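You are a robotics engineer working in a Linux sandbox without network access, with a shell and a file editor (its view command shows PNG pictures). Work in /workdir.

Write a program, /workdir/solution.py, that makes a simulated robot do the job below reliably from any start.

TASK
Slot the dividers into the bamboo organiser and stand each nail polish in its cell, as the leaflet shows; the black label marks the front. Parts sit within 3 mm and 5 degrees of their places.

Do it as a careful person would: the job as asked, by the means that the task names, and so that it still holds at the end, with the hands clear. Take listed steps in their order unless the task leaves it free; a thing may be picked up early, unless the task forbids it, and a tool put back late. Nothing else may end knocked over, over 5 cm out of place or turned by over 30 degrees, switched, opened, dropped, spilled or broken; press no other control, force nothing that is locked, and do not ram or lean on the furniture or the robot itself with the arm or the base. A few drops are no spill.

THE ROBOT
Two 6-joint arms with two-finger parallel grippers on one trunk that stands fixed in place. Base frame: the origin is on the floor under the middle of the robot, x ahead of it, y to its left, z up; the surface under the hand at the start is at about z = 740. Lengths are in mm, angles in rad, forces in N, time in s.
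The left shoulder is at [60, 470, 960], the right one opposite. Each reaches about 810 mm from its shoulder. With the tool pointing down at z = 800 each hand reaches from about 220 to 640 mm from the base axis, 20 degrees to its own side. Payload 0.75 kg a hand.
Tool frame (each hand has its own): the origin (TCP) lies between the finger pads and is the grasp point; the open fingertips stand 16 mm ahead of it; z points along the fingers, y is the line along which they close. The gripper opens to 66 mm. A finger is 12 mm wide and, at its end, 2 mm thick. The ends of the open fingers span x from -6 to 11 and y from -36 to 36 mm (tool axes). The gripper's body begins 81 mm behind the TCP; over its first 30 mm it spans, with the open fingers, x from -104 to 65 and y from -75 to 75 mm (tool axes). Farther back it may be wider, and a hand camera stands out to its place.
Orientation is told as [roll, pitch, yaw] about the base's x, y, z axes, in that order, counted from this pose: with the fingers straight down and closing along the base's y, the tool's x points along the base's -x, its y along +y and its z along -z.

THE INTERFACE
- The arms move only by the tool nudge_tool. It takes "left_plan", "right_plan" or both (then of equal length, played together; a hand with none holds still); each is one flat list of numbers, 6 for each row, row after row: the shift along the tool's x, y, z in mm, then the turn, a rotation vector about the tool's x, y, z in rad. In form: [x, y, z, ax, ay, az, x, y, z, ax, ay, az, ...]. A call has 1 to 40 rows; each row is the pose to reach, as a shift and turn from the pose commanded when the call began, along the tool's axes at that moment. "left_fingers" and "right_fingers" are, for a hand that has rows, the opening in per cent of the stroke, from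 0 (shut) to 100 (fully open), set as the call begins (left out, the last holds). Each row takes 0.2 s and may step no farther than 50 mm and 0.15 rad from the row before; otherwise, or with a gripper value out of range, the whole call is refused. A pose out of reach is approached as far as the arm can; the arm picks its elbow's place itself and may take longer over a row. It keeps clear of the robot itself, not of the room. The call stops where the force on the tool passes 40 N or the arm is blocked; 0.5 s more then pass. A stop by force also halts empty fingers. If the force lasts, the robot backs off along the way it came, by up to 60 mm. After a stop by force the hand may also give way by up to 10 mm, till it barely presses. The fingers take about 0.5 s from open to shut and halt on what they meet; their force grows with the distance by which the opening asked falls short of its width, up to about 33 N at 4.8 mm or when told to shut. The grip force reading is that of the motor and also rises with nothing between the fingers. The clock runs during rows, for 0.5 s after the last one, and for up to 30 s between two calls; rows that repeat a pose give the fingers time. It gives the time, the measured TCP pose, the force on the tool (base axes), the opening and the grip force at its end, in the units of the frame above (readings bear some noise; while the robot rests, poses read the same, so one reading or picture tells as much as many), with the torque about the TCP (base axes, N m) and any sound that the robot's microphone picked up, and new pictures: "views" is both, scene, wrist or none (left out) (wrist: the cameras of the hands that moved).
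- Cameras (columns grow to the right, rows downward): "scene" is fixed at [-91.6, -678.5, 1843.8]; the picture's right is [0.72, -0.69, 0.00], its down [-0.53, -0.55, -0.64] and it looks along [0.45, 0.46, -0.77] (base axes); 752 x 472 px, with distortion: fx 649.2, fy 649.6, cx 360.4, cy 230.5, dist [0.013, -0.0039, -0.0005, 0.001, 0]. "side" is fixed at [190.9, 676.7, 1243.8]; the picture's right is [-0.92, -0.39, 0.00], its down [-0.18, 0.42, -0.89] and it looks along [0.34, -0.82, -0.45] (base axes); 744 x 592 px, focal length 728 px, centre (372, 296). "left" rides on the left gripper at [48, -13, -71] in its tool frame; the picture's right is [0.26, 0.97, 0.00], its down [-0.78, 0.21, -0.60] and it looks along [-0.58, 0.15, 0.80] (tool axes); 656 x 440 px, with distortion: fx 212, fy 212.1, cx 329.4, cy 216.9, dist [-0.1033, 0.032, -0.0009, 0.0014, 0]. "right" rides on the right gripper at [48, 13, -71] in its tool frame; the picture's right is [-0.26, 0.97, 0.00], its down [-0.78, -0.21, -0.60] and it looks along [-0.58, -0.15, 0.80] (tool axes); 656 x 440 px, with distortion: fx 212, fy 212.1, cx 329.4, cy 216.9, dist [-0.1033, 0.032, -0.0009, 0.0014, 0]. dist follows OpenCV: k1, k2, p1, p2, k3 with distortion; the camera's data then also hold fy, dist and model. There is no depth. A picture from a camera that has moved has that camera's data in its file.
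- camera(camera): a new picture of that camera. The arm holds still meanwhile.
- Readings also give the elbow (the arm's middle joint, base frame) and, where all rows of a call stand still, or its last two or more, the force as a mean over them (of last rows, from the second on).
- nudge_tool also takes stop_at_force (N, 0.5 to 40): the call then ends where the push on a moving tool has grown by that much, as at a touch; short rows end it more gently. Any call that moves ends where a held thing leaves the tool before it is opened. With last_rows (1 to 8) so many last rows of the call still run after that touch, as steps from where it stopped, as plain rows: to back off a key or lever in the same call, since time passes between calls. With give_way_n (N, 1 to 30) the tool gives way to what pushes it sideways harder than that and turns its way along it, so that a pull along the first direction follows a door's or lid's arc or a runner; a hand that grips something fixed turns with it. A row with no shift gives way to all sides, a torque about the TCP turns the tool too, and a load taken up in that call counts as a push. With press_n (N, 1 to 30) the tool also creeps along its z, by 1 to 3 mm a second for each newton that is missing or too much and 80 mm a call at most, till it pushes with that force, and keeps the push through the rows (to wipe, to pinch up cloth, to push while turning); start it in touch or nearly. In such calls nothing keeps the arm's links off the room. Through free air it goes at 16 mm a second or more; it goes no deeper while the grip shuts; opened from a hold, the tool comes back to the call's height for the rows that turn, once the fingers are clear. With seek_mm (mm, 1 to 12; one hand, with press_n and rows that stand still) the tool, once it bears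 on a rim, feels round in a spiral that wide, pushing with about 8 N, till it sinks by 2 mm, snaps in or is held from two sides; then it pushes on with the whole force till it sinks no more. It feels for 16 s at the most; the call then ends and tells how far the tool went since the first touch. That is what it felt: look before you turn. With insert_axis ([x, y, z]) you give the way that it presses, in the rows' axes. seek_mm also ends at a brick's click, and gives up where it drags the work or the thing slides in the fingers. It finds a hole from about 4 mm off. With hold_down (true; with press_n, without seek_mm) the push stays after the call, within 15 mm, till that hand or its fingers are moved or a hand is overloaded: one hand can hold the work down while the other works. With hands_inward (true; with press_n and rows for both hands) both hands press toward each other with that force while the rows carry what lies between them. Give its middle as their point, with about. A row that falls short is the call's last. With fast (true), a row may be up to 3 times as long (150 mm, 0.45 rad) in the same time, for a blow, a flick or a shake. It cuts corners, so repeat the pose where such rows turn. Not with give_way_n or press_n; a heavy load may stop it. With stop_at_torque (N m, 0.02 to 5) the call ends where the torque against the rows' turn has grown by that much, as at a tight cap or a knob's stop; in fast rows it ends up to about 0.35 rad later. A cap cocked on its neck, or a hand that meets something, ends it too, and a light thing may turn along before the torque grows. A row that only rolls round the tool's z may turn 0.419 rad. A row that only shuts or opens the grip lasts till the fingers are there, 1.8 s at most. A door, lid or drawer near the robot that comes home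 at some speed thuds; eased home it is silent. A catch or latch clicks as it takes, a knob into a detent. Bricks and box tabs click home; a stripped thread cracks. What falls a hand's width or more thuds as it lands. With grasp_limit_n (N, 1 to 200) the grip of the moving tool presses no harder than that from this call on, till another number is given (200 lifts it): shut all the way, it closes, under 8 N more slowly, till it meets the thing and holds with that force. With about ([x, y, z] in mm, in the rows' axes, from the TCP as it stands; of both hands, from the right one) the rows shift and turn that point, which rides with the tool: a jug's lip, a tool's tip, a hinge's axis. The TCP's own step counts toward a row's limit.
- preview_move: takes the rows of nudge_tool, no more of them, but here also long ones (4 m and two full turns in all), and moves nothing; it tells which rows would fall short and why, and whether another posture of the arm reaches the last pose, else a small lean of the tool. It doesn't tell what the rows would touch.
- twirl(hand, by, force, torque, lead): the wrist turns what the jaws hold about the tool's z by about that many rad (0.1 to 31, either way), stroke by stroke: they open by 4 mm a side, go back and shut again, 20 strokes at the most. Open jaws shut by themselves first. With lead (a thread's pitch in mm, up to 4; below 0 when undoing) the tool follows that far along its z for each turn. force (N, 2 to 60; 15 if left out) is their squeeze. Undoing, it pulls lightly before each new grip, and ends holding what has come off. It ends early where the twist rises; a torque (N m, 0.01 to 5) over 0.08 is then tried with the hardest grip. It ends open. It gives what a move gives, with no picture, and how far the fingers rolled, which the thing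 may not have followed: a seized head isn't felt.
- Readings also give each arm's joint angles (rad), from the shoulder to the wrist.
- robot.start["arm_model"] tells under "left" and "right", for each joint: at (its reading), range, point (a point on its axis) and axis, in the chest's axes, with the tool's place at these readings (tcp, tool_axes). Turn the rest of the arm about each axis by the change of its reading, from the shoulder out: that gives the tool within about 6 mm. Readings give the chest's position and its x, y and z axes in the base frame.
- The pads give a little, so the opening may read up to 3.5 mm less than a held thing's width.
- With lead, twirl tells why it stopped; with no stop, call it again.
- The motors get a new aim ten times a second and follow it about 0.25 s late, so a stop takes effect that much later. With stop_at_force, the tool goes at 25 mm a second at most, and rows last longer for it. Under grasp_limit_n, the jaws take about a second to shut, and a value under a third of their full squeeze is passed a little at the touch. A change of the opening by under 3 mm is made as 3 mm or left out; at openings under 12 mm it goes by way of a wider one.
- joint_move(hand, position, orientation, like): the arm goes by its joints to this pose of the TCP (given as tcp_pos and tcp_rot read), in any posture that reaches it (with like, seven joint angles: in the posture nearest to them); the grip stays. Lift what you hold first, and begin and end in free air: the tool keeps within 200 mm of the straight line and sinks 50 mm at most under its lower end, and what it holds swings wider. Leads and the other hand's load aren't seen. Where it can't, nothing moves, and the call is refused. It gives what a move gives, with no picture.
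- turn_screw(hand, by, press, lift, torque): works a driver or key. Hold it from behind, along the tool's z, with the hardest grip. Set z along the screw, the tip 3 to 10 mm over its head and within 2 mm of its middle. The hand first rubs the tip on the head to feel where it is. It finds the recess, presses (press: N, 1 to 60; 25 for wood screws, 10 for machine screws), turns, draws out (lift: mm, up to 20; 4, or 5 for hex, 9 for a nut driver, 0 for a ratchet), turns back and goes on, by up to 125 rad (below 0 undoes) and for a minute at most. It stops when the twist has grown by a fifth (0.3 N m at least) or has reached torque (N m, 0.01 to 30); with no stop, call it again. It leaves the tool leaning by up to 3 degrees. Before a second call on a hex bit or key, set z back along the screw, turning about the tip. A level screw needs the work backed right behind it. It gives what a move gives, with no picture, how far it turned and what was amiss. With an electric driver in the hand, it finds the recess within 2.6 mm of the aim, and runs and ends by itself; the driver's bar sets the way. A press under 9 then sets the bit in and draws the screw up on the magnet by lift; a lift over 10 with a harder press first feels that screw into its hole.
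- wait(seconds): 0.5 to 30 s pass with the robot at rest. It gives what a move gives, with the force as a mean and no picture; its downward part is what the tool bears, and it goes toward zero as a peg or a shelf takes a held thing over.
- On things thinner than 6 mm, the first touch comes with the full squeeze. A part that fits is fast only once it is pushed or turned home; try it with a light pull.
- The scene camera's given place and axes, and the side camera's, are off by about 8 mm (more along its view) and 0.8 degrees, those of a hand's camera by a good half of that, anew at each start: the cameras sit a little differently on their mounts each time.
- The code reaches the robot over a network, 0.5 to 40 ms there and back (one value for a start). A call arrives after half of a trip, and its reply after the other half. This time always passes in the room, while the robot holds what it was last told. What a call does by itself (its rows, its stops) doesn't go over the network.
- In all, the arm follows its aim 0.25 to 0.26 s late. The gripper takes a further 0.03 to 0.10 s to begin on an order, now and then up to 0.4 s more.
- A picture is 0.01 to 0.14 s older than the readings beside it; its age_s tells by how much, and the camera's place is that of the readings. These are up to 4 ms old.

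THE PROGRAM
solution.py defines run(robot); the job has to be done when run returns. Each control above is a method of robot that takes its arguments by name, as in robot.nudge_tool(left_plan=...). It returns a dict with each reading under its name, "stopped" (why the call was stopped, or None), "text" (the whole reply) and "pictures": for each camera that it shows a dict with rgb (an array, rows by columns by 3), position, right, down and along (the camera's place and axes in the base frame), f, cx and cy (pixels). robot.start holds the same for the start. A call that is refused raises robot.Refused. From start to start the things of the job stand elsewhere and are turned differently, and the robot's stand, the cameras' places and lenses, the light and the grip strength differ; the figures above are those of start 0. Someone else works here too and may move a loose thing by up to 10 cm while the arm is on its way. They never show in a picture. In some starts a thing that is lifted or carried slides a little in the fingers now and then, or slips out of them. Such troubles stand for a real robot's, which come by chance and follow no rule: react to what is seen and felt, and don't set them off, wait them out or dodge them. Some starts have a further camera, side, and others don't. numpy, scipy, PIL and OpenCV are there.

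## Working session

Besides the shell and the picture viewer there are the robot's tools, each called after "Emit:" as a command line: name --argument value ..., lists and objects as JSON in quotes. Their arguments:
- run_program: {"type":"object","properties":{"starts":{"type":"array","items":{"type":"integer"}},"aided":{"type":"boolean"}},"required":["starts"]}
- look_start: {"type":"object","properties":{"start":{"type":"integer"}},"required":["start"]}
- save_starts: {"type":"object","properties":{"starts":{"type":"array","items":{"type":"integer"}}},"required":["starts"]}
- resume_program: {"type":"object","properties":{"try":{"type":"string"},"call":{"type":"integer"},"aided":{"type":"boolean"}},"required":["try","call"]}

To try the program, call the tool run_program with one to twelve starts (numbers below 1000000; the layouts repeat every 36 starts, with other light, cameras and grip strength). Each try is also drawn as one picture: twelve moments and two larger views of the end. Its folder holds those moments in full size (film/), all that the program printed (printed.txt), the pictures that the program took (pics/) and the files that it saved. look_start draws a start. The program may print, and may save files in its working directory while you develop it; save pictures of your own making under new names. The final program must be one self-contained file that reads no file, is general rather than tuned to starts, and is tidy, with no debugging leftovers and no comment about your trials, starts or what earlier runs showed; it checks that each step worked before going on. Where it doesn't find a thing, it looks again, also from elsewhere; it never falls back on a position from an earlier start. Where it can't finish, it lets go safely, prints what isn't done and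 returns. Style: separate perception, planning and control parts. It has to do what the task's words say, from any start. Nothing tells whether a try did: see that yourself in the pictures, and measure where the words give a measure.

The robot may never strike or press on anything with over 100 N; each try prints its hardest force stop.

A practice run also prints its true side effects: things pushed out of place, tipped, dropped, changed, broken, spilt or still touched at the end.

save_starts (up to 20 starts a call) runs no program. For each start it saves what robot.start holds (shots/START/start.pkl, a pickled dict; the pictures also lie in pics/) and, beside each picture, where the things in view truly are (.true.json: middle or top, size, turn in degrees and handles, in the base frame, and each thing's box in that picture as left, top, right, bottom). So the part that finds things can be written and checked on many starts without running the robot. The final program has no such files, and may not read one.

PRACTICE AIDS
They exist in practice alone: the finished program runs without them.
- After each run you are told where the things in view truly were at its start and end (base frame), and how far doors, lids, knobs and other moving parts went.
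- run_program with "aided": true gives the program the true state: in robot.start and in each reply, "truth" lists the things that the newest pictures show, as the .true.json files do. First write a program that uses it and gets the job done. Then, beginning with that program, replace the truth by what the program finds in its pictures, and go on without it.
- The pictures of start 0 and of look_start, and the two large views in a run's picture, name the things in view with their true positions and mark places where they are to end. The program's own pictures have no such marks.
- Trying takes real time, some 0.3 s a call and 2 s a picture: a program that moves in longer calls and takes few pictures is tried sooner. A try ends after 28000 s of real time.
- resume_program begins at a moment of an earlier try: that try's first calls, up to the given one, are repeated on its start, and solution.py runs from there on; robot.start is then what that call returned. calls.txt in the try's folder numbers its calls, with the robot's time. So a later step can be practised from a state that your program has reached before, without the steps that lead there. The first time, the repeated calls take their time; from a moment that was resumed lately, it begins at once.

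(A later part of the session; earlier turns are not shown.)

```bash
cd /workdir && cat src/10_geometry.py src/20_models.py
```

```text
import itertools

import cv2
import numpy as np
from scipy.spatial.transform import Rotation

# --------------------------------------------------------------------------------------------------
# Geometry: poses are 4 x 4 matrices, twists are [shift, rotation vector], lengths are in mm.
# --------------------------------------------------------------------------------------------------

X, Y, Z = np.eye(3)
DOWNWARD = np.diag([-1.0, 1.0, -1.0])


def unit(vectors):
    vectors = np.asarray(vectors, float)
    return vectors / np.maximum(np.linalg.norm(vectors, axis=-1, keepdims=True), 1e-9)


def wrap(angle):
    return (angle + np.pi) % (2 * np.pi) - np.pi


def skew(v):
    return np.array([[0, -v[2], v[1]], [v[2], 0, -v[0]], [-v[1], v[0], 0.0]])


def turn(axis, angle):
    k = skew(axis)
    return np.eye(3) + np.sin(angle) * k + (1 - np.cos(angle)) * k @ k


def pose(position=(0, 0, 0), rotation=None):
    result = np.eye(4)
    result[:3, 3] = position
    if rotation is not None:
        result[:3, :3] = rotation
    return result


def flat_pose(x, y, z, yaw):
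    return pose((x, y, z), turn(Z, yaw))


def yaw_of(place):
    return np.arctan2(place[1, 0], place[0, 0])


def inverse(place):
    return pose(-place[:3, :3].T @ place[:3, 3], place[:3, :3].T)


def apply(place, points):
    return np.asarray(points, float) @ place[:3, :3].T + place[:3, 3]


def shifted(place, shift):
    return pose(place[:3, 3] + shift, place[:3, :3])


def twist_pose(twist):
    return pose(twist[:3], turn(unit(twist[3:]), np.linalg.norm(twist[3:])))


def pose_twist(place):
    return np.r_[place[:3, 3], Rotation.from_matrix(place[:3, :3]).as_rotvec()]


def gap(start, end):
    """The shift and the turn from one pose to another, along the axes of their common frame."""
    return np.r_[end[:3, 3] - start[:3, 3], Rotation.from_matrix(end[:3, :3] @ start[:3, :3].T).as_rotvec()]


def blend(start, end, part):
    step = gap(start, end) * part
    return pose(start[:3, 3] + step[:3], twist_pose(step)[:3, :3] @ start[:3, :3])


def adjoint(place):
    rotation = place[:3, :3]
    return np.block([[rotation, skew(place[:3, 3]) @ rotation], [np.zeros((3, 3)), rotation]])


def spread(shift, degrees):
    """The covariance of a twist with these standard deviations."""
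    return np.diag(np.r_[np.broadcast_to(shift, 3), np.radians(np.broadcast_to(degrees, 3))] ** 2)


def tool_pose(position, yaw, tilt=0.0):
    """The tool pointing down, its tip swung by tilt toward the heading yaw."""
    return pose(position, turn(Z, yaw) @ DOWNWARD @ turn(Y, -tilt))


class Chain:
    """The kinematics of one arm."""

    JOINTS = [0, 1, 3, 4, 5, 6]
    LEVER = np.r_[1, 1, 1, 200, 200, 200]
    MARGIN = np.array([0.1, 0.1, 0.3, 0.1, 0.06, 0.1])

    def __init__(self, model, chest):
        self.zero = np.array(model["at"])[self.JOINTS]
        self.low, self.high = np.array(model["range"])[self.JOINTS].T
        self.points = apply(chest, np.array(model["point"])[self.JOINTS])
        self.axes = unit(np.array(model["axis"])[self.JOINTS] @ chest[:3, :3].T)
        self.home = chest @ pose(model["tcp"], Rotation.from_matrix(np.array(model["tool_axes"]).T).as_matrix())
        self.shoulder = self.points[1]
        self.wrist = apply(inverse(self.home), self.points[4])

    def forward(self, angles):
        """The tool's pose, and the joints' twists in the base frame as columns."""
        place, twists = np.eye(4), np.zeros((6, 6))
        for i, (axis, point, angle) in enumerate(zip(self.axes, self.points, angles - self.zero)):
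            twists[3:, i] = place[:3, :3] @ axis
            twists[:3, i] = skew(apply(place, point)) @ twists[3:, i]
            rotation = turn(axis, angle)
            place = place @ pose(point - rotation @ point, rotation)
        return place @ self.home, twists

    def solve(self, goal, angles):
        """The joint angles near the given ones that reach the goal, or None."""
        angles = np.array(angles, float)
        for _ in range(40):
            place, twists = self.forward(angles)
            error = gap(place, goal) * self.LEVER
            if np.abs(error).max() < 0.01:
                inside = (angles > self.low + self.MARGIN).all() and (angles < self.high - self.MARGIN).all()
                return angles if inside else None
            jacobian = adjoint(pose(-place[:3, 3])) @ twists * self.LEVER[:, None]
            step = np.linalg.solve(jacobian.T @ jacobian + np.eye(6), jacobian.T @ error)
            angles += step * min(1.0, 0.35 / np.abs(step).max())
        return None

    def posture(self, goal):
        """Elbow-up joint angles for the goal, or None."""
        offset = apply(goal, self.wrist) - self.shoulder
        zero_heading = np.arctan2(*np.cross(self.axes[1], Z)[1::-1])
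        for flip in (0, np.pi):
            waist = wrap(self.zero[0] + (np.arctan2(offset[1], offset[0]) - zero_heading + flip) * self.axes[0][2])
            seed = np.array([waist, 0.0, 1.3, 0.0, 1.3, 0.0])
            place = self.forward(seed)[0]
            if (place[:3, 3] - self.shoulder)[:2] @ offset[:2] > 0:
                seed[5] = yaw_of(inverse(place) @ goal)
                return self.solve(goal, seed)
        return None

    def stretch(self, goal):
        """The distance from the shoulder to the wrist with the tool at the goal."""
        return np.linalg.norm(apply(goal, self.wrist) - self.shoulder)
# --------------------------------------------------------------------------------------------------
# Models: the parts, the hand and the leaflet's plan.
# The organiser's frame lies on the table under its middle, with x from the label to the back.
# A divider's frame is the middle of its top edge, with x along it. A bottle's is its foot.
# --------------------------------------------------------------------------------------------------

TABLE, TRAY_FLOOR = 740.0, 5.0
ORGANISER_HALF = np.array([111.5, 137.0])
WALL, RIB, RIM, FLOOR, PITCH = 8.0, 4.0, 46.0, 6.0, 51.0
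DIVIDER_HALF = {"long": 128.5, "short": 103.0}
DIVIDER_HEIGHT, DIVIDER_THICKNESS, NOTCH, NOTCH_MOUTH = 40.0, 5.0, 5.7, 8.0
RACK_KINDS, RACK_PITCH, RACK_HALF = ["short", "long"] * 3 + ["short"], 33.0, np.array([140.0, 120.0])
BODY_RADIUS, SHOULDER, CAP_RADIUS, COLLAR, BOTTLE_HEIGHT = 17.6, 32.0, 9.0, 44.0, 76.0
FULL_OPENING = 66.0

# The leaflet: long dividers first, then the short ones, then the bottles.
SLOTS = ([("long", flat_pose(x * PITCH, 0, RIM, -np.pi / 2)) for x in (1, 0, -1)]
         + [("short", flat_pose(0, y * PITCH, RIM, 0)) for y in (1.5, 0.5, -0.5, -1.5)])
CELLS = {colour: pose((x * PITCH, y * PITCH, FLOOR)) for colour, x, y in (
    ("red", 1.5, 2), ("orange", 1.5, 1), ("yellow", 1.5, 0), ("green", 1.5, -1), ("blue", 1.5, -2),
    ("pink", -0.5, 1), ("purple", -0.5, -1))}

# Hue, its tolerance (degrees) and the least saturation.
TINTS = {"red": (357, 11, 0.55), "orange": (22, 10, 0.55), "yellow": (54, 12, 0.5), "green": (138, 25, 0.38),
         "blue": (219, 16, 0.48), "purple": (272, 22, 0.4), "pink": (324, 22, 0.17), "bamboo": (38, 22, 0.22)}

# Kinds of edge: of a lit top face, against what lies behind, of wood on the lining, of a finger, of a bottle.
TOP, OUTLINE, BORDER, DARK, PAINT = range(5)


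class Shape:
    """Boxes that hide what lies behind them, and points on the edges that a picture shows."""

    def __init__(self):
        self.boxes, self.rows = np.zeros((0, 2, 3)), np.zeros((0, 13))

    def box(self, corner, opposite):
        self.boxes = np.concatenate([self.boxes, np.sort([corner, opposite], axis=0)[None]])

    def edge(self, start, end, face, outward, kind):
        """Points 1 mm apart on the edge where a face with this normal ends toward outward."""
        start, end = np.array(start, float), np.array(end, float)
        count = max(1, int(np.linalg.norm(end - start) - 1))
        along = unit(end - start)
        points = (start + end) / 2 + along * (np.arange(count) - (count - 1) / 2)[:, None]
        self.rows = np.vstack([self.rows, np.c_[points, np.tile(np.r_[along, face, outward, kind], (count, 1))]])

    def edges(self, eye):
        """The rows of the edge points that are turned toward the eye."""
        to_eye, kind = unit(eye - self.rows[:, :3]), self.rows[:, 12]
        facing, outer_facing = (to_eye * self.rows[:, 6:9]).sum(1), (to_eye * self.rows[:, 9:12]).sum(1)
        return self.rows[(facing > 0.03) & ((kind != OUTLINE) | (outer_facing < 0.02)) | (kind == DARK)]

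    def hides(self, eye, points):
        ray = points - eye
        ray[np.abs(ray) < 1e-9] = 1e-9
        crossings = (self.boxes[None] - eye) / ray[:, None, None, :]
        enter, leave = crossings.min(2).max(2), crossings.max(2).min(2)
        return ((enter < leave) & (enter < 1) & (leave > 0)).any(1)

    def covers(self, eye, points):
        """Like hides, for points of the shape's own edges."""
        return self.hides(eye, points)


class BottleShape(Shape):
    """A solid of revolution, whose outline depends on where it is seen from."""

    def __init__(self, colour):
        super().__init__()
        self.colour = colour
        for radius, low, high in ((BODY_RADIUS, 0, SHOULDER + 4), (CAP_RADIUS, SHOULDER, BOTTLE_HEIGHT)):
            for x, y in ((1.0, 0.45), (0.8, 0.8), (0.45, 1.0)):
                self.box((-radius * x, -radius * y, low), (radius * x, radius * y, high))

    def edges(self, eye):
        outline = Shape()
        bearing, distance = np.arctan2(eye[1], eye[0]), np.hypot(eye[0], eye[1])
        for radius, low, high in ((BODY_RADIUS, 2, SHOULDER), (CAP_RADIUS, COLLAR + 2, BOTTLE_HEIGHT - 1)):
            for side in (-1, 1) if distance > radius + 2 else ():
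                outward = turn(Z, bearing + side * np.arccos(radius / distance)) @ X
                outline.edge(outward * radius + Z * low, outward * radius + Z * high, np.zeros(3), outward, PAINT)
        rings = [outline.rows]
        for radius, height in ((BODY_RADIUS - 0.5, 0.5), (BODY_RADIUS - 0.3, SHOULDER), (CAP_RADIUS - 0.4, BOTTLE_HEIGHT)):
            angles = np.arange(0, 2 * np.pi, 1 / radius)
            outward = np.c_[np.cos(angles), np.sin(angles), 0 * angles]
            points = outward * radius + Z * height
            to_eye = unit(eye - points)
            near = (to_eye * outward).sum(1) > 0
            keep = near if height < SHOULDER else ~near
            if height == SHOULDER:
                keep &= (to_eye * unit(outward + 0.85 * Z)).sum(1) > 0
            rings.append(np.c_[points, np.cross(Z, outward), 0 * points, outward, 0 * angles + PAINT][keep])
        return np.vstack(rings)

    def covers(self, eye, points):
        ray = eye[:2] - points[:, :2]
        part = np.clip(-(points[:, :2] * ray).sum(1) / np.maximum((ray * ray).sum(1), 1e-9), 0, 1)
        nearest = points + part[:, None] * (eye - points)
        behind_cap = (np.hypot(*nearest[:, :2].T) < CAP_RADIUS + 1) & (nearest[:, 2] < BOTTLE_HEIGHT + CAP_RADIUS)
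        return behind_cap & (points[:, 2] < COLLAR)


def between_slots(half, centres, width):
    ends = [-half] + [centre + side * width / 2 for centre in centres for side in (-1, 1)] + [half]
    return list(zip(ends[::2], ends[1::2]))


def grid_lines(count):
    return (np.arange(count) - (count - 1) / 2) * PITCH


def organiser_shape():
    shape = Shape()
    for axis, side in itertools.product((0, 1), (-1, 1)):
        out, along = np.eye(3)[axis] * side, np.eye(3)[1 - axis]
        span = along * ORGANISER_HALF[1 - axis]
        outer, groove, inner = (out * (ORGANISER_HALF[axis] - depth) for depth in (0, WALL, WALL + RIB))
        shape.box(outer - span, groove + span + Z * RIM)
        shape.edge(outer - span + Z * RIM, outer + span + Z * RIM, Z, out, TOP)
        shape.edge(outer - span + Z * 2, outer + span + Z * 2, out, -Z, OUTLINE)
        ribs = between_slots(ORGANISER_HALF[1 - axis] - WALL - RIB, grid_lines(4 - axis), NOTCH_MOUTH)
        for i, (start, end) in enumerate(np.array(ribs)[..., None] * along):
            shape.box(inner + start, groove + end + Z * RIM)
            shape.edge(inner + start + Z * RIM, inner + end + Z * RIM, Z, -out, TOP)
            shape.edge(inner + start + Z * FLOOR, inner + end + Z * FLOOR, -out, -Z, BORDER)
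            if i > 0:
                shape.edge(inner + start + Z * RIM, groove + start + Z * RIM, Z, -along, TOP)
            if i < len(ribs) - 1:
                shape.edge(inner + end + Z * RIM, groove + end + Z * RIM, Z, along, TOP)
    return shape


def divider_shape(kind):
    """Long dividers are notched from above, short ones from below."""
    shape = Shape()
    half, y, height = DIVIDER_HALF[kind], DIVIDER_THICKNESS / 2, DIVIDER_HEIGHT
    upper, lower = (grid_lines(4), []) if kind == "long" else ([], grid_lines(3))
    for notches, top in ((upper, 0), (lower, -height / 2)):
        for start, end in between_slots(half, notches, NOTCH):
            shape.box((start, -y, top - height / 2), (end, y, top))
    for side in (-1, 1):
        for start, end in between_slots(half, upper, NOTCH_MOUTH):
            shape.edge((start, side * y, 0), (end, side * y, 0), Z, side * Y, TOP)
            x = end if side > 0 else start
            shape.edge((x, -y, 0), (x, y, 0), Z, side * X, TOP)
        for start, end in between_slots(half, lower, NOTCH_MOUTH):
            shape.edge((start, side * y, -height), (end, side * y, -height), side * Y, -Z, OUTLINE)
        for way in (-1, 1):
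            corner = (way * half, side * y, 2 - height), (way * half, side * y, 0)
            shape.edge(*corner, side * Y, way * X, OUTLINE)
            shape.edge(*corner, way * X, side * Y, OUTLINE)
    return shape


def joined(parts):
    """One shape from (shape, pose) pairs that are turned by about whole right angles."""
    whole = Shape()
    for shape, place in parts:
        rows = shape.rows.copy()
        rows[:, :12] = (rows[:, :12].reshape(-1, 3) @ place[:3, :3].T).reshape(-1, 12)
        rows[:, :3] += place[:3, 3]
        whole.rows = np.vstack([whole.rows, rows])
        for corners in shape.boxes:
            whole.box(*apply(place, corners))
    return whole


# One finger in the tool frame, y counted from its inner face: two convex hulls, and its outline.
FINGER_HULLS = [np.array(corners, float) for corners in (
    [(8.4, 0, 15.6), (-1.4, 0, 15.5), (8.4, 2.3, 14.8), (20, 27, -42), (22, 3, -42), (-26, 7, -53), (-22, 22, -53)],
    [(31, 3, -51), (31, 26, -51), (24, 26, -42), (32, 28, -59), (28, 28, -67), (-26, 6, -53), (-26, 6, -68),
     (22, 3, -70), (22, 30, -70)])]
FINGER_OUTLINE = [((8.4, 2.3, 14.8), (16.3, 19.65, -24.7), Y), ((-1.4, -0.1, 15.5), (-19.4, 5.0, -33.7), -Y),
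                  ((8.4, 0.05, 15.65), (-1.4, -0.1, 15.2), Z)]


def finger_shape(opening):
    shape = Shape()
    for side, (start, end, outward) in itertools.product((-1, 1), FINGER_OUTLINE):
        start, end = ((np.array(point) + Y * opening / 2) * (1, side, 1) for point in (start, end))
        shape.edge(start, end, np.zeros(3), outward * (1, side, 1), DARK)
    return shape


def hand_shape(opening):
    """Generous boxes round the fingers, the gripper's body, its camera and the wrist."""
    shape = Shape()
    for side, (back, front, thickness, high, low) in itertools.product((-1, 1), (
            (-7, 14, 9, -6, 18), (-16, 21, 17, -32, -6), (-26, 34, 32, -81, -32))):
        shape.box((back, side * (opening / 2 - 1), high), (front, side * (opening / 2 + thickness), low))
    shape.box((-42, -77, -125), (42, 77, -78))
    shape.box((30, -28, -105), (70, 28, -66))
    shape.box((-122, -28, -160), (-30, 28, -92))
    shape.box((-45, -45, -260), (45, 45, -120))
    return shape


ORGANISER = organiser_shape()
DIVIDERS = {kind: divider_shape(kind) for kind in DIVIDER_HALF}
```

```bash
cd /workdir && cat src/70_control.py src/80_job.py dev/hooks.py build.py
```

```text
# --------------------------------------------------------------------------------------------------
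# Control, part 1: moving the soft arms. A joint rests short of its aim by a lag that depends on the
# way it last moved; the lags are learnt on the go and put into the rows.
# --------------------------------------------------------------------------------------------------

class Trouble(Exception):
    """A step that did not work."""


class Arm:
    SAG = np.array([0, 8, 3, 0, 0, 0]) / 1000
    FRICTION = np.array([2, 16, 6, 2, 3, 2.5]) / 1000
    LEAST_STEP = 0.0012

    def __init__(self, side, scene):
        self.side, self.scene, self.chain = side, scene, scene.chains[side]
        self.lag = {1: self.SAG - self.FRICTION, -1: self.SAG + self.FRICTION}
        self.way = np.zeros(6)
        self.in_step = False
        self.aim = self.angles - self.SAG

    @property
    def angles(self):
        return self.scene.angles[self.side]

    @property
    def tool(self):
        return self.scene.pose(f"{self.side} tool")

    def solve(self, goal, near=None):
        """The joint readings at which the tool truly is at the goal, or None."""
        offsets = self.scene.frames[f"{self.side} arm"].offsets
        end = goal @ inverse(self.scene.frames[f"{self.side} tool"].local)
        angles = self.chain.solve(end, (self.angles if near is None else near) + offsets)
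        return None if angles is None else angles - offsets

    def course(self, goals):
        """Joint readings for a series of tool poses; those out of reach on the way are bridged."""
        known, course = [-1], [self.angles]
        for index, goal in enumerate(goals):
            angles = self.solve(goal, course[-1])
            if angles is not None:
                known.append(index)
                course.append(angles)
        if known[-1] != len(goals) - 1:
            raise Trouble(f"the {self.side} hand cannot reach {np.round(goals[-1][:3, 3])}")
        return np.array([np.interp(range(len(goals)), known, joint) for joint in np.transpose(course)]).T

    def lag_for(self, way):
        return np.where(way > 0, self.lag[1], np.where(way < 0, self.lag[-1], (self.lag[1] + self.lag[-1]) / 2))

    def aims(self, course):
        """The aims that make the joints follow a course. A joint with no way to go is left slack."""
        held, self.way, aims = self.angles.copy(), np.zeros(6), []
        self.began = held.copy()
        for angles in course:
            moves = np.abs(angles - held) > self.LEAST_STEP
            self.way = np.where(moves, np.sign(angles - held), self.way)
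            held = np.where(moves | ((angles - held) * self.way > 0), angles, held)
            aims.append(held - self.lag_for(self.way))
        return aims

    def rows(self, aims):
        """The rows of one call, which count from the pose aimed at so far."""
        start = inverse(self.chain.forward(self.aim)[0])
        self.aim = aims[-1]
        return [float(value) for aim in aims for value in pose_twist(start @ self.chain.forward(aim)[0])]

    def step_size(self, first, second):
        """How many rows a change of aim needs at the least."""
        step = gap(self.chain.forward(first)[0], self.chain.forward(second)[0])
        return max(np.linalg.norm(step[:3]) / 45, np.linalg.norm(step[3:]) / 0.13, np.abs(second - first).max() / 0.2)

    def learn_lags(self):
        lags = self.angles - self.aim
        stuck = (self.angles - self.began) * self.way < 0.002
        for joint in np.flatnonzero(self.way):
            way = int(self.way[joint])
            surprise = lags[joint] - self.lag[way][joint]
            if not stuck[joint]:
                self.lag[way][joint] += 0.7 * surprise
                self.lag[-way][joint] += 0.2 * surprise
            elif surprise * way < 0:
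                self.lag[way][joint] += surprise
        middle = (self.lag[1] + self.lag[-1]) / 2
        friction = np.clip(middle - self.lag[1], 0.0005, 2.5 * self.FRICTION)
        self.lag = {1: middle - friction, -1: middle + friction}


class Body:
    """Both arms, their grippers and the cameras."""

    def __init__(self, robot, scene):
        self.robot, self.scene = robot, scene
        self.arms = {side: Arm(side, scene) for side in SIDES}
        self.holding = {side: False for side in SIDES}
        self.reply = robot.start

    def _take(self, reply):
        self.reply = reply
        self.scene.read(reply)

    def tool(self, side):
        return self.arms[side].tool

    def jump(self, side, goal=None):
        """Goes by the joints to a pose, or to where the hand is. This tells exactly what the arm aims at."""
        arm = self.arms[side]
        aim = arm.angles - arm.lag_for(np.zeros(6)) if goal is None else arm.chain.posture(goal)
        place = arm.chain.forward(aim)[0]
        self._take(self.robot.joint_move(
            hand=side, position=place[:3, 3].tolist(), like=np.insert(aim, 2, 0).tolist(),
            orientation=Rotation.from_matrix(place[:3, :3] @ DOWNWARD).as_euler("xyz").tolist()))
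        arm.aim, arm.in_step = aim, not self.reply["stopped"]

    def play(self, aims, openings=None, **options):
        """Plays aims for one or both arms, and tells whether they ran to their end."""
        rows = {side: [] for side in aims}
        last = {side: self.arms[side].aim for side in aims}
        for row in zip(*aims.values()):
            count = int(max(self.arms[side].step_size(last[side], aim) for side, aim in zip(aims, row))) + 1
            for side, aim in zip(aims, row):
                rows[side] += [last[side] + (aim - last[side]) * (i + 1) / count for i in range(count)]
                last[side] = aim
        options.update({f"{side}_fingers": 100 * opening / FULL_OPENING for side, opening in (openings or {}).items()})
        for first in range(0, len(next(iter(rows.values()))), 40):
            plans = {f"{side}_plan": self.arms[side].rows(rows[side][first:first + 40]) for side in aims}
            self._take(self.robot.nudge_tool(**plans, **options))
            if self.reply["stopped"] or "out of reach" in self.reply["text"]:
                for side in aims:
                    arm = self.arms[side]
                    arm.aim, arm.in_step = arm.angles - arm.lag_for(np.zeros(6)), False
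                return False
        return True

    def follow(self, goals, free=True, openings=None, rest=1, **options):
        """Takes the tools through series of poses, one a row. Lags are learnt where nothing is touched."""
        aims = {side: self.arms[side].aims(self.arms[side].course(poses)) for side, poses in goals.items()}
        done = self.play({side: rows + rows[-1:] * rest for side, rows in aims.items()}, openings, **options)
        for side in goals if done and free else ():
            self.arms[side].learn_lags()
        return done

    def move(self, goals, step=30.0, **options):
        """Moves the tools in straight lines, through a list of poses or to one, at up to step mm a row."""
        corners = {side: [self.tool(side)] + (goal if isinstance(goal, list) else [goal]) for side, goal in goals.items()}
        poses = {side: [] for side in goals}
        for side, points in corners.items():
            for start, end in zip(points, points[1:]):
                count = int(1.5 * np.linalg.norm(gap(start, end) * Chain.LEVER) / step) + 2
                poses[side] += [blend(start, end, (1 - np.cos(np.pi * (i + 1) / count)) / 2) for i in range(count)]
        longest = max(map(len, poses.values()))
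        return self.follow({side: rows + rows[-1:] * (longest - len(rows)) for side, rows in poses.items()}, **options)

    def settle(self, goals, tolerance=1.5, tries=3, **options):
        """Moves through free air, then corrects until the tools are within tolerance mm of the goals."""
        if not self.move(goals, **options):
            return False
        for _ in range(tries):
            ends = {side: goal[-1] if isinstance(goal, list) else goal for side, goal in goals.items()}
            off = {side: end for side, end in ends.items()
                   if np.linalg.norm(gap(self.tool(side), end) * (1, 1, 0.5, 100, 100, 100)) > tolerance}
            if not off or not self.move(off):
                return not off
        return True

    def fingers(self, openings, **options):
        """Opens or shuts grippers with the arms left slack where they are."""
        aims = {side: self.arms[side].aims([self.arms[side].angles] * 4) for side in openings}
        self.play(aims, openings, **options)

    def look(self, camera):
        self._take(self.robot.camera(camera=camera))
        return self.scene.view(self.reply["pictures"][camera], camera, camera in SIDES and not self.holding[camera])
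# --------------------------------------------------------------------------------------------------
# Control, part 2: the job, step by step.
# --------------------------------------------------------------------------------------------------

SAFE_HEIGHT = TABLE + 130
SIGN = {"left": 1, "right": -1}
OTHER = {"left": "right", "right": "left"}


def survey_pose(side, x=400, y=190, z=1040, yaw=0.0):
    return tool_pose((x, SIGN[side] * y, z), SIGN[side] * yaw, np.radians(30))


def misfit(place, target, half):
    """How far a divider is off a pose: along itself, and sideways and upward at its two ends."""
    ends = apply(inverse(target) @ place, [(-half, 0, -DIVIDER_HEIGHT), (half, 0, -DIVIDER_HEIGHT)])
    return ends[:, 0].mean(), ends[:, 1], ends[:, 2] + DIVIDER_HEIGHT


class Job:
    def __init__(self, robot):
        self.scene = Scene(robot.start)
        self.body = Body(robot, self.scene)
        self.tray = None

    # Looking

    def see(self, view, name):
        seen = self.scene.track(view, name) if self.scene.knows(name) else False
        return self.scene.find(view, name) if seen is False and self.is_loose(name) else bool(seen)

    def is_loose(self, name):
        return not self.scene.knows(name) or self.scene.parent(name) == "table"

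    def observe(self, cameras, names):
        """Takes a picture with each camera and refines the named things; gives those that were seen."""
        seen = set()
        for camera in cameras:
            view = self.body.look(camera)
            seen |= {name for name in names if self.see(view, name)}
        return seen

    def survey(self):
        for side in SIDES:
            self.body.jump(side, survey_pose(side))
        wanted = ["organiser", "rack"] + list(CELLS)
        for x, y, z, yaw in ((400, 190, 1040, 0), (440, 260, 1000, -0.4), (330, 160, 1080, 0.2)):
            self.body.move({side: survey_pose(side, x, y, z, yaw) for side in SIDES},
                           openings={side: FULL_OPENING for side in SIDES})
            self.observe(["left"], wanted[:2])
            self.observe(["right"], wanted[:1] + wanted[2:])
            if all(map(self.scene.knows, wanted)):
                break
        else:
            raise Trouble("not found: " + ", ".join(name for name in wanted if not self.scene.knows(name)))
        feet = np.array([self.scene.pose(colour)[:2, 3] for colour in CELLS])
        self.tray = rectangle(pose((*(feet.max(0) + feet.min(0)) / 2, 0)), np.ptp(feet, axis=0) / 2 + 41)

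    def obstacles(self):
        return [rectangle(self.scene.pose("rack"), RACK_HALF), self.tray]

    # Moving

    def within_reach(self, side, goal):
        """The pose, leant away from the shoulder by as little as brings it within reach."""
        chain = self.scene.chains[side]
        axis = turn(Z, heading(chain, goal[:3, 3])) @ -Y
        leant = (pose(goal[:3, 3], turn(axis, angle) @ goal[:3, :3]) for angle in np.radians(np.arange(0, 40)))
        return next((place for place in leant if chain.stretch(place) < FULL_STRETCH), goal)

    def travel(self, goals, height=SAFE_HEIGHT, **options):
        """Takes hands to poses by way of a safe height."""
        routes = {}
        for side, goal in goals.items():
            start = self.body.tool(side)
            far = np.linalg.norm(gap(start, goal)[[0, 1, 3, 4, 5]] * (1, 1, 100, 100, 100)) > 15
            routes[side] = [self.within_reach(side, shifted(place, Z * (height - place[2, 3])))
                            for place in (start, goal) if far and place[2, 3] < height - 3] + [goal]
        if not self.body.settle(routes, **options):
            raise Trouble("a hand was stopped on its way")

    # Sliding the organiser

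    def slide(self, goal, tolerance=6.0):
        body, scene = self.body, self.scene
        for _ in range(6):
            start = scene.pose("organiser")
            if np.linalg.norm(gap(start, goal) * Chain.LEVER) < tolerance:
                return
            path = plan_slide(start, goal, self.obstacles())
            if path is None:
                raise Trouble("no free way for the organiser")
            grips, count = plan_wall_grips(scene.chains, path)
            self.travel({side: self.within_reach(side, shifted(start @ grips[side], Z * 50)) for side in SIDES},
                        tries=0, openings={side: 38 for side in SIDES})
            if not self.observe(SIDES, ["organiser"]):
                raise Trouble("the organiser is not seen")
            if np.linalg.norm(gap(start, scene.pose("organiser")) * Chain.LEVER) > 15:
                continue
            start = scene.pose("organiser")
            body.settle({side: shifted(start @ grips[side], Z * 26) for side in SIDES}, tolerance=3)
            body.settle({side: start @ grips[side] for side in SIDES}, tolerance=3, tries=1, step=12)
            body.fingers({side: 0 for side in SIDES})
            grips = {side: scene.pose(f"{side} tool", "organiser") for side in SIDES}
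            if all(7 < scene.opening[side] < 15 for side in SIDES):
                places = [blend(a, b, part) for a, b in zip([start, *path[1:]], path[1:count]) for part in (0.5, 1)]
                body.follow({side: [place @ grips[side] for place in places] for side in SIDES}, free=False, rest=2)
            body.fingers({side: 38 for side in SIDES})
            moved = blend(*[body.tool(side) @ inverse(grips[side]) for side in SIDES], 0.5)
            scene.place("organiser", "table", flat_pose(*moved[:2, 3], start[2, 3], yaw_of(moved)), level_spread(5, 2))
            body.move({side: self.within_reach(side, shifted(body.tool(side), Z * 70)) for side in SIDES})
            self.observe(SIDES, ["organiser"])
        raise Trouble("the organiser does not slide to where it is wanted")

    def prepare(self, stages):
        """Slides the organiser to where the first of these stages can be done, unless it stands well."""
        start = self.scene.pose("organiser")
        if stage_efforts(self.scene.chains, start, stages[0]).max() > MOST_EFFORT:
            path = plan_workplace(self.scene.chains, start, self.obstacles(), stages)
            if path is None:
                raise Trouble("no place for the organiser within reach")
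            self.slide(path[-1], tolerance=10.0)

    # Dividers

    def take_divider(self, name, slot):
        body, scene, kind = self.body, self.scene, DIVIDER_KINDS[name]
        plan = plan_divider(scene.chains["left"], kind, scene.pose(name), scene.pose("organiser") @ slot)
        if plan is None:
            raise Trouble(f"{name} is out of reach")
        grip, source_half, slot_half = plan
        self.travel({"left": self.within_reach("left", shifted(scene.pose(name) @ source_half @ grip, Z * 70)),
                     "right": watching_pose("right", (scene.pose("organiser") @ slot)[:3, 3] + Z * 20)},
                    tries=0, openings={"left": 22, "right": FULL_OPENING})
        self.observe(["left"], ["rack"])
        body.settle({"left": shifted(scene.pose(name) @ source_half @ grip, Z * 25)}, tolerance=2.5)
        body.settle({"left": scene.pose(name) @ source_half @ grip}, step=10, tries=1)
        body.fingers({"left": 0})
        if not 1 < scene.opening["left"] < 7:
            raise Trouble(f"{name} is not in the fingers")
        held = scene.pose("left fingers") @ np.eye(4)
        local = inverse(held) @ scene.pose(name) @ source_half
        local = pose(local[:3, 3] * (1, 0, 1), turn(Y, np.arctan2(-local[2, 0], local[0, 0])))
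        scene.put(name, "left fingers", local, spread((1.5, 0.3, 1.2), (0.7, 0.7, 0.3)))
        body.holding["left"] = True
        body.move({"left": shifted(body.tool("left"), Z * DIVIDER_LIFT)}, step=15)
        return slot @ slot_half

    def tool_for(self, name, side, place):
        """The tool's pose that puts a held thing at a pose in the organiser."""
        return self.scene.pose("organiser") @ place @ self.scene.pose(f"{side} tool", name)

    def put_divider(self, name, slot):
        body, scene, half = self.body, self.scene, DIVIDER_HALF[DIVIDER_KINDS[name]]
        hover = shifted(slot, Z * (DIVIDER_HEIGHT + 7))
        self.travel({"left": self.tool_for(name, "left", shifted(hover, Z * 10))}, height=TABLE + RIM + 58, tries=0)
        self.observe(SIDES, ["organiser", name])
        for attempt in range(6):
            body.move({"left": self.tool_for(name, "left", hover)}, step=8)
            if attempt == 1:
                self.observe(SIDES, ["organiser", name])
            along, across, up = misfit(scene.pose(name, "organiser"), hover, half)
            print("  hover", np.round(along, 2), across.round(2), up.round(2))
            if attempt >= 1 and abs(along) < 0.8 and np.abs(across).max() < 0.7 and np.abs(up).max() < 2.5:
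                break
        for height in (26, 0):
            body.move({"left": self.tool_for(name, "left", shifted(slot, Z * height))}, step=6, free=False)
            along, across, up = misfit(scene.pose(name, "organiser"), slot, half)
            print("  down", height, np.round(along, 2), across.round(2), up.round(2), body.reply["left_ft_force"])
            for _ in range(3):
                if up.mean() < height + 2.5:
                    break
                base = self.tool_for(name, "left", shifted(slot, Z * (up.mean() - 10)))
                centre = scene.pose("organiser") @ slot
                wiggle = [centre @ flat_pose(2 * np.sin(t * 0.9), 3 * np.sin(t * 0.5), 0, 0.02 * np.sin(t * 0.73)) @ inverse(centre) @ base
                          for t in np.arange(0, 4 * np.pi + 0.1, 0.7)]
                body.follow({"left": wiggle + [base]}, free=False)
                along, across, up = misfit(scene.pose(name, "organiser"), slot, half)
                print("  wiggled", np.round(along, 2), across.round(2), up.round(2), body.reply["left_ft_force"])
        body.fingers({"left": 18})
        body.holding["left"] = False
        scene.put(name, "organiser", slot, spread((0.4, 0.3, 3), (0.3, 1.5, 0.2)))
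        scene.loosen("organiser", level_spread(1.5, 0.5))
        body.move({"left": self.within_reach("left", shifted(body.tool("left"), Z * 80))}, step=20)
        seen = self.observe(["right"], ["organiser", name])
        print("  seated", seen, misfit(scene.pose(name, "organiser"), slot, half))

    # Bottles

    def take_bottle(self, colour):
        body, scene, chain = self.body, self.scene, self.scene.chains["right"]
        cell = (scene.pose("organiser") @ CELLS[colour])[:3, 3]
        foot = scene.pose(colour)[:3, 3]
        tilt = best_tilt(lambda t: max(bottle_strain(chain, point, t) for point in (foot, cell)))
        tilt = TILTS[-1] if tilt is None else max(tilt, np.radians(20))
        grip = bottle_grip(heading(chain, foot), tilt)
        self.travel({"right": self.within_reach("right", shifted(pose(foot) @ grip, Z * 65)),
                     "left": watching_pose("left", cell + Z * 50)}, tries=0, openings={"right": 44, "left": FULL_OPENING})
        self.observe(["right"], [colour])
        foot = scene.pose(colour)[:3, 3]
        body.settle({"right": shifted(pose(foot) @ grip, Z * 30)}, tolerance=2.5)
        body.settle({"right": pose(foot) @ grip}, step=10, tries=1)
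        body.fingers({"right": 0})
        if not 12 < scene.opening["right"] < 21:
            raise Trouble(f"the {colour} bottle is not in the fingers")
        local = scene.pose(colour, "right fingers")
        local[1, 3] -= apply(local, Z * 60)[1]
        scene.put(colour, "right fingers", local, spread((2, 2, 1.5), (1.5, 1.5, 0)))
        body.holding["right"] = True

    def put_bottle(self, colour):
        body, scene, chain = self.body, self.scene, self.scene.chains["right"]

        def tool_at(height):
            foot = (scene.pose("organiser") @ CELLS[colour])[:3, 3] + Z * height
            held = scene.pose("right tool", colour)
            return flat_pose(*foot, heading(chain, foot) - np.arctan2(held[1, 2], held[0, 2])) @ held

        carry = BOTTLE_CARRY + scene.pose("right tool", colour)[2, 3]
        self.travel({"right": tool_at(RIM + 4)}, height=carry, tries=0)
        self.observe(SIDES, ["organiser", colour])
        body.settle({"right": tool_at(RIM)}, tolerance=2)
        body.settle({"right": tool_at(7)}, tolerance=1.0, step=10)
        print("  low", scene.pose(colour, "organiser")[:3, 3] - CELLS[colour][:3, 3])
        body.move({"right": tool_at(-2)}, step=5, free=False)
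        print("  down", scene.pose(colour, "organiser")[:3, 3] - CELLS[colour][:3, 3])
        body.fingers({"right": 32})
        body.holding["right"] = False
        scene.put(colour, "organiser", CELLS[colour], spread((2.5, 2.5, 0.3), (0.5, 0.5, 0)))
        body.move({"right": self.within_reach("right", shifted(body.tool("right"), Z * 70))}, step=15)
        seen = self.observe(SIDES, ["organiser", colour])
        print("  stands", seen, scene.pose(colour, "organiser")[:3, 3] - CELLS[colour][:3, 3])

    def do(self):
        self.survey()
        home = self.scene.pose("organiser")
        for kind, slot in SLOTS:
            self.prepare(["long", "short", "bottles"][kind == "short":])
            name = next(name for name in DIVIDER_KINDS if DIVIDER_KINDS[name] == kind and self.scene.parent(name) == "rack")
            self.put_divider(name, self.take_divider(name, slot))
        for colour in CELLS:
            self.prepare(["bottles"])
            self.take_bottle(colour)
            self.put_bottle(colour)
        self.slide(home)
        self.travel({side: survey_pose(side) for side in SIDES}, tries=0)


def run(robot):
    job = Job(robot)
    try:
        job.do()
    except Trouble as trouble:
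        print("Not done:", trouble)
# ---- development hooks (not part of the final program)
import pickle as _pk, os as _os, copy as _copy, time as _time, traceback as _tb
np.set_printoptions(precision=2,suppress=True,linewidth=200)
_S=dict(n=0,log=[],looks=[],fits=[],truth=None,moves=[])
class _Robot:
    def __init__(s,r): s.r=r; s.start=r.start; s.Refused=r.Refused
    def __getattr__(s,k):
        f=getattr(s.r,k)
        def g(**kw):
            o=f(**kw); _S['n']+=1
            _S['log'].append((k,kw,{a:b for a,b in o.items() if a!='pictures'}))
            if o.get('truth'): _S['truth']=o['truth']
            if o.get('stopped') or 'out of reach' in o['text'] or 'sound' in o['text'] or 'heard' in o['text']: print('[%d] !!'%_S['n'],k,o['stopped'],[l for l in o['text'].split('\n') if not l.startswith(('left_','right_','chest','time'))and 'joints allow' not in l])
            return o
        return g
def _flush():
    if _S['fits']:
        v=_S['fits'][0][0]; im=cv2.resize(v.rgb[:,:,::-1].astype(np.uint8),None,fx=1.5,fy=1.5,interpolation=cv2.INTER_CUBIC); txt=''
        for _,name,f in _S['fits']:
            txt+=' %s %.2f/%d s%.1f'%(name[:3]+name[-1],f.share,f.in_view,getattr(f,'surprise',-1))
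            for p,g in zip(getattr(f,'pixels',[]),getattr(f,'good',[])): cv2.circle(im,tuple(int(round(16*c)) for c in (p+.5)*1.5-.5),14,(255,0,0) if g else (0,0,255),-1,cv2.LINE_AA,4)
        cv2.putText(im,'%d'%v.n+txt[:110],(5,im.shape[0]-8),0,0.55,(0,255,255),1,cv2.LINE_AA); cv2.imwrite('d%03d.jpg'%v.n,im,[1,88])
        print('   [%d] %s:%s'%(v.n,v.camera[:5],txt[:200]))
    _S['fits']=[]
_fit=Scene.fit
def _fit2(self,view,name):
    f=_fit(self,view,name)
    if _S['fits'] and _S['fits'][0][0] is not view: _flush()
    _S['fits'].append((view,name,f)); return f
Scene.fit=_fit2
_look=Body.look
def _look2(self,camera):
    _flush(); v=_look(self,camera); v.n=_S['n']
    sc=_copy.copy(self.scene); sc.frames={k:_copy.copy(f) for k,f in sc.frames.items()}; sc.covariance=sc.covariance.copy()
    for k in ('angles','opening','shapes'): setattr(sc,k,dict(getattr(sc,k)))
    _S['looks'].append((v.n,camera,{k:(dict(vars(f),chain=None),type(f).__name__) for k,f in sc.frames.items()},sc.covariance.astype(np.float32),sc.angles,sc.opening,list(sc.shapes)))
    return v
Body.look=_look2
_follow=Body.follow
def _follow2(self,goals,free=True,**kw):
    _flush(); n0=_S['n']; want={s:self.arms[s].solve(g[-1]) if len(g)<6 else self.arms[s].course(g)[-1] for s,g in goals.items()}; q0={s:self.arms[s].angles for s in goals}
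    r=_follow(self,goals,free,**kw)
    for s,g in goals.items():
        a=self.arms[s]; _S['moves'].append((_S['n'],s,free,q0[s],want[s],a.angles,a.aim,a.way,gap(g[-1],a.tool)))
    return r
Body.follow=_follow2
def _wrap(name):
    f=getattr(Job,name)
    def g(self,*a,**k):
        _flush(); print('[%d] t=%.0f %s'%(_S['n'],self.body.reply['time'],name),*[x for x in a if isinstance(x,(str,list))])
        try: return f(self,*a,**k)
        finally: _flush()
    setattr(Job,name,g)
for _n in ('survey','slide','take_divider','put_divider','take_bottle','put_bottle'):
    if hasattr(Job,_n): _wrap(_n)
_run=run
def run(robot):
    t=_time.time(); c=_time.process_time()
    try: _run(_Robot(robot))
    except Exception: print(_tb.format_exc())
    _flush(); print('calls',_S['n'],'looks',len(_S['looks']),'real %.0f cpu %.0f'%(_time.time()-t,_time.process_time()-c),'sees workdir',_os.path.exists('/workdir/NOTES.md'))
    _pk.dump(dict(start={k:v for k,v in robot.start.items() if k!='pictures'},log=_S['log'],looks=_S['looks'],moves=_S['moves']),open('log.pkl','wb'))
import glob,sys
# python build.py [dev-file ...] : concatenates src/*.py (+ dev files) into solution.py ; 'lib' writes tmp/lib.py only
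parts=[open(f).read().strip('\n') for f in sorted(glob.glob('/workdir/src/*.py'))]
text=parts[0]+'\n'+'\n\n\n'.join(parts[1:])+'\n' if parts[0].startswith('"""') else '\n\n\n'.join(parts)+'\n'
open('/workdir/tmp/lib.py','w').write(text)
if sys.argv[1:]!=['lib']:
    open('/workdir/solution.py','w').write(text+''.join('\n\n'+open(f).read() for f in sys.argv[1:]))
```

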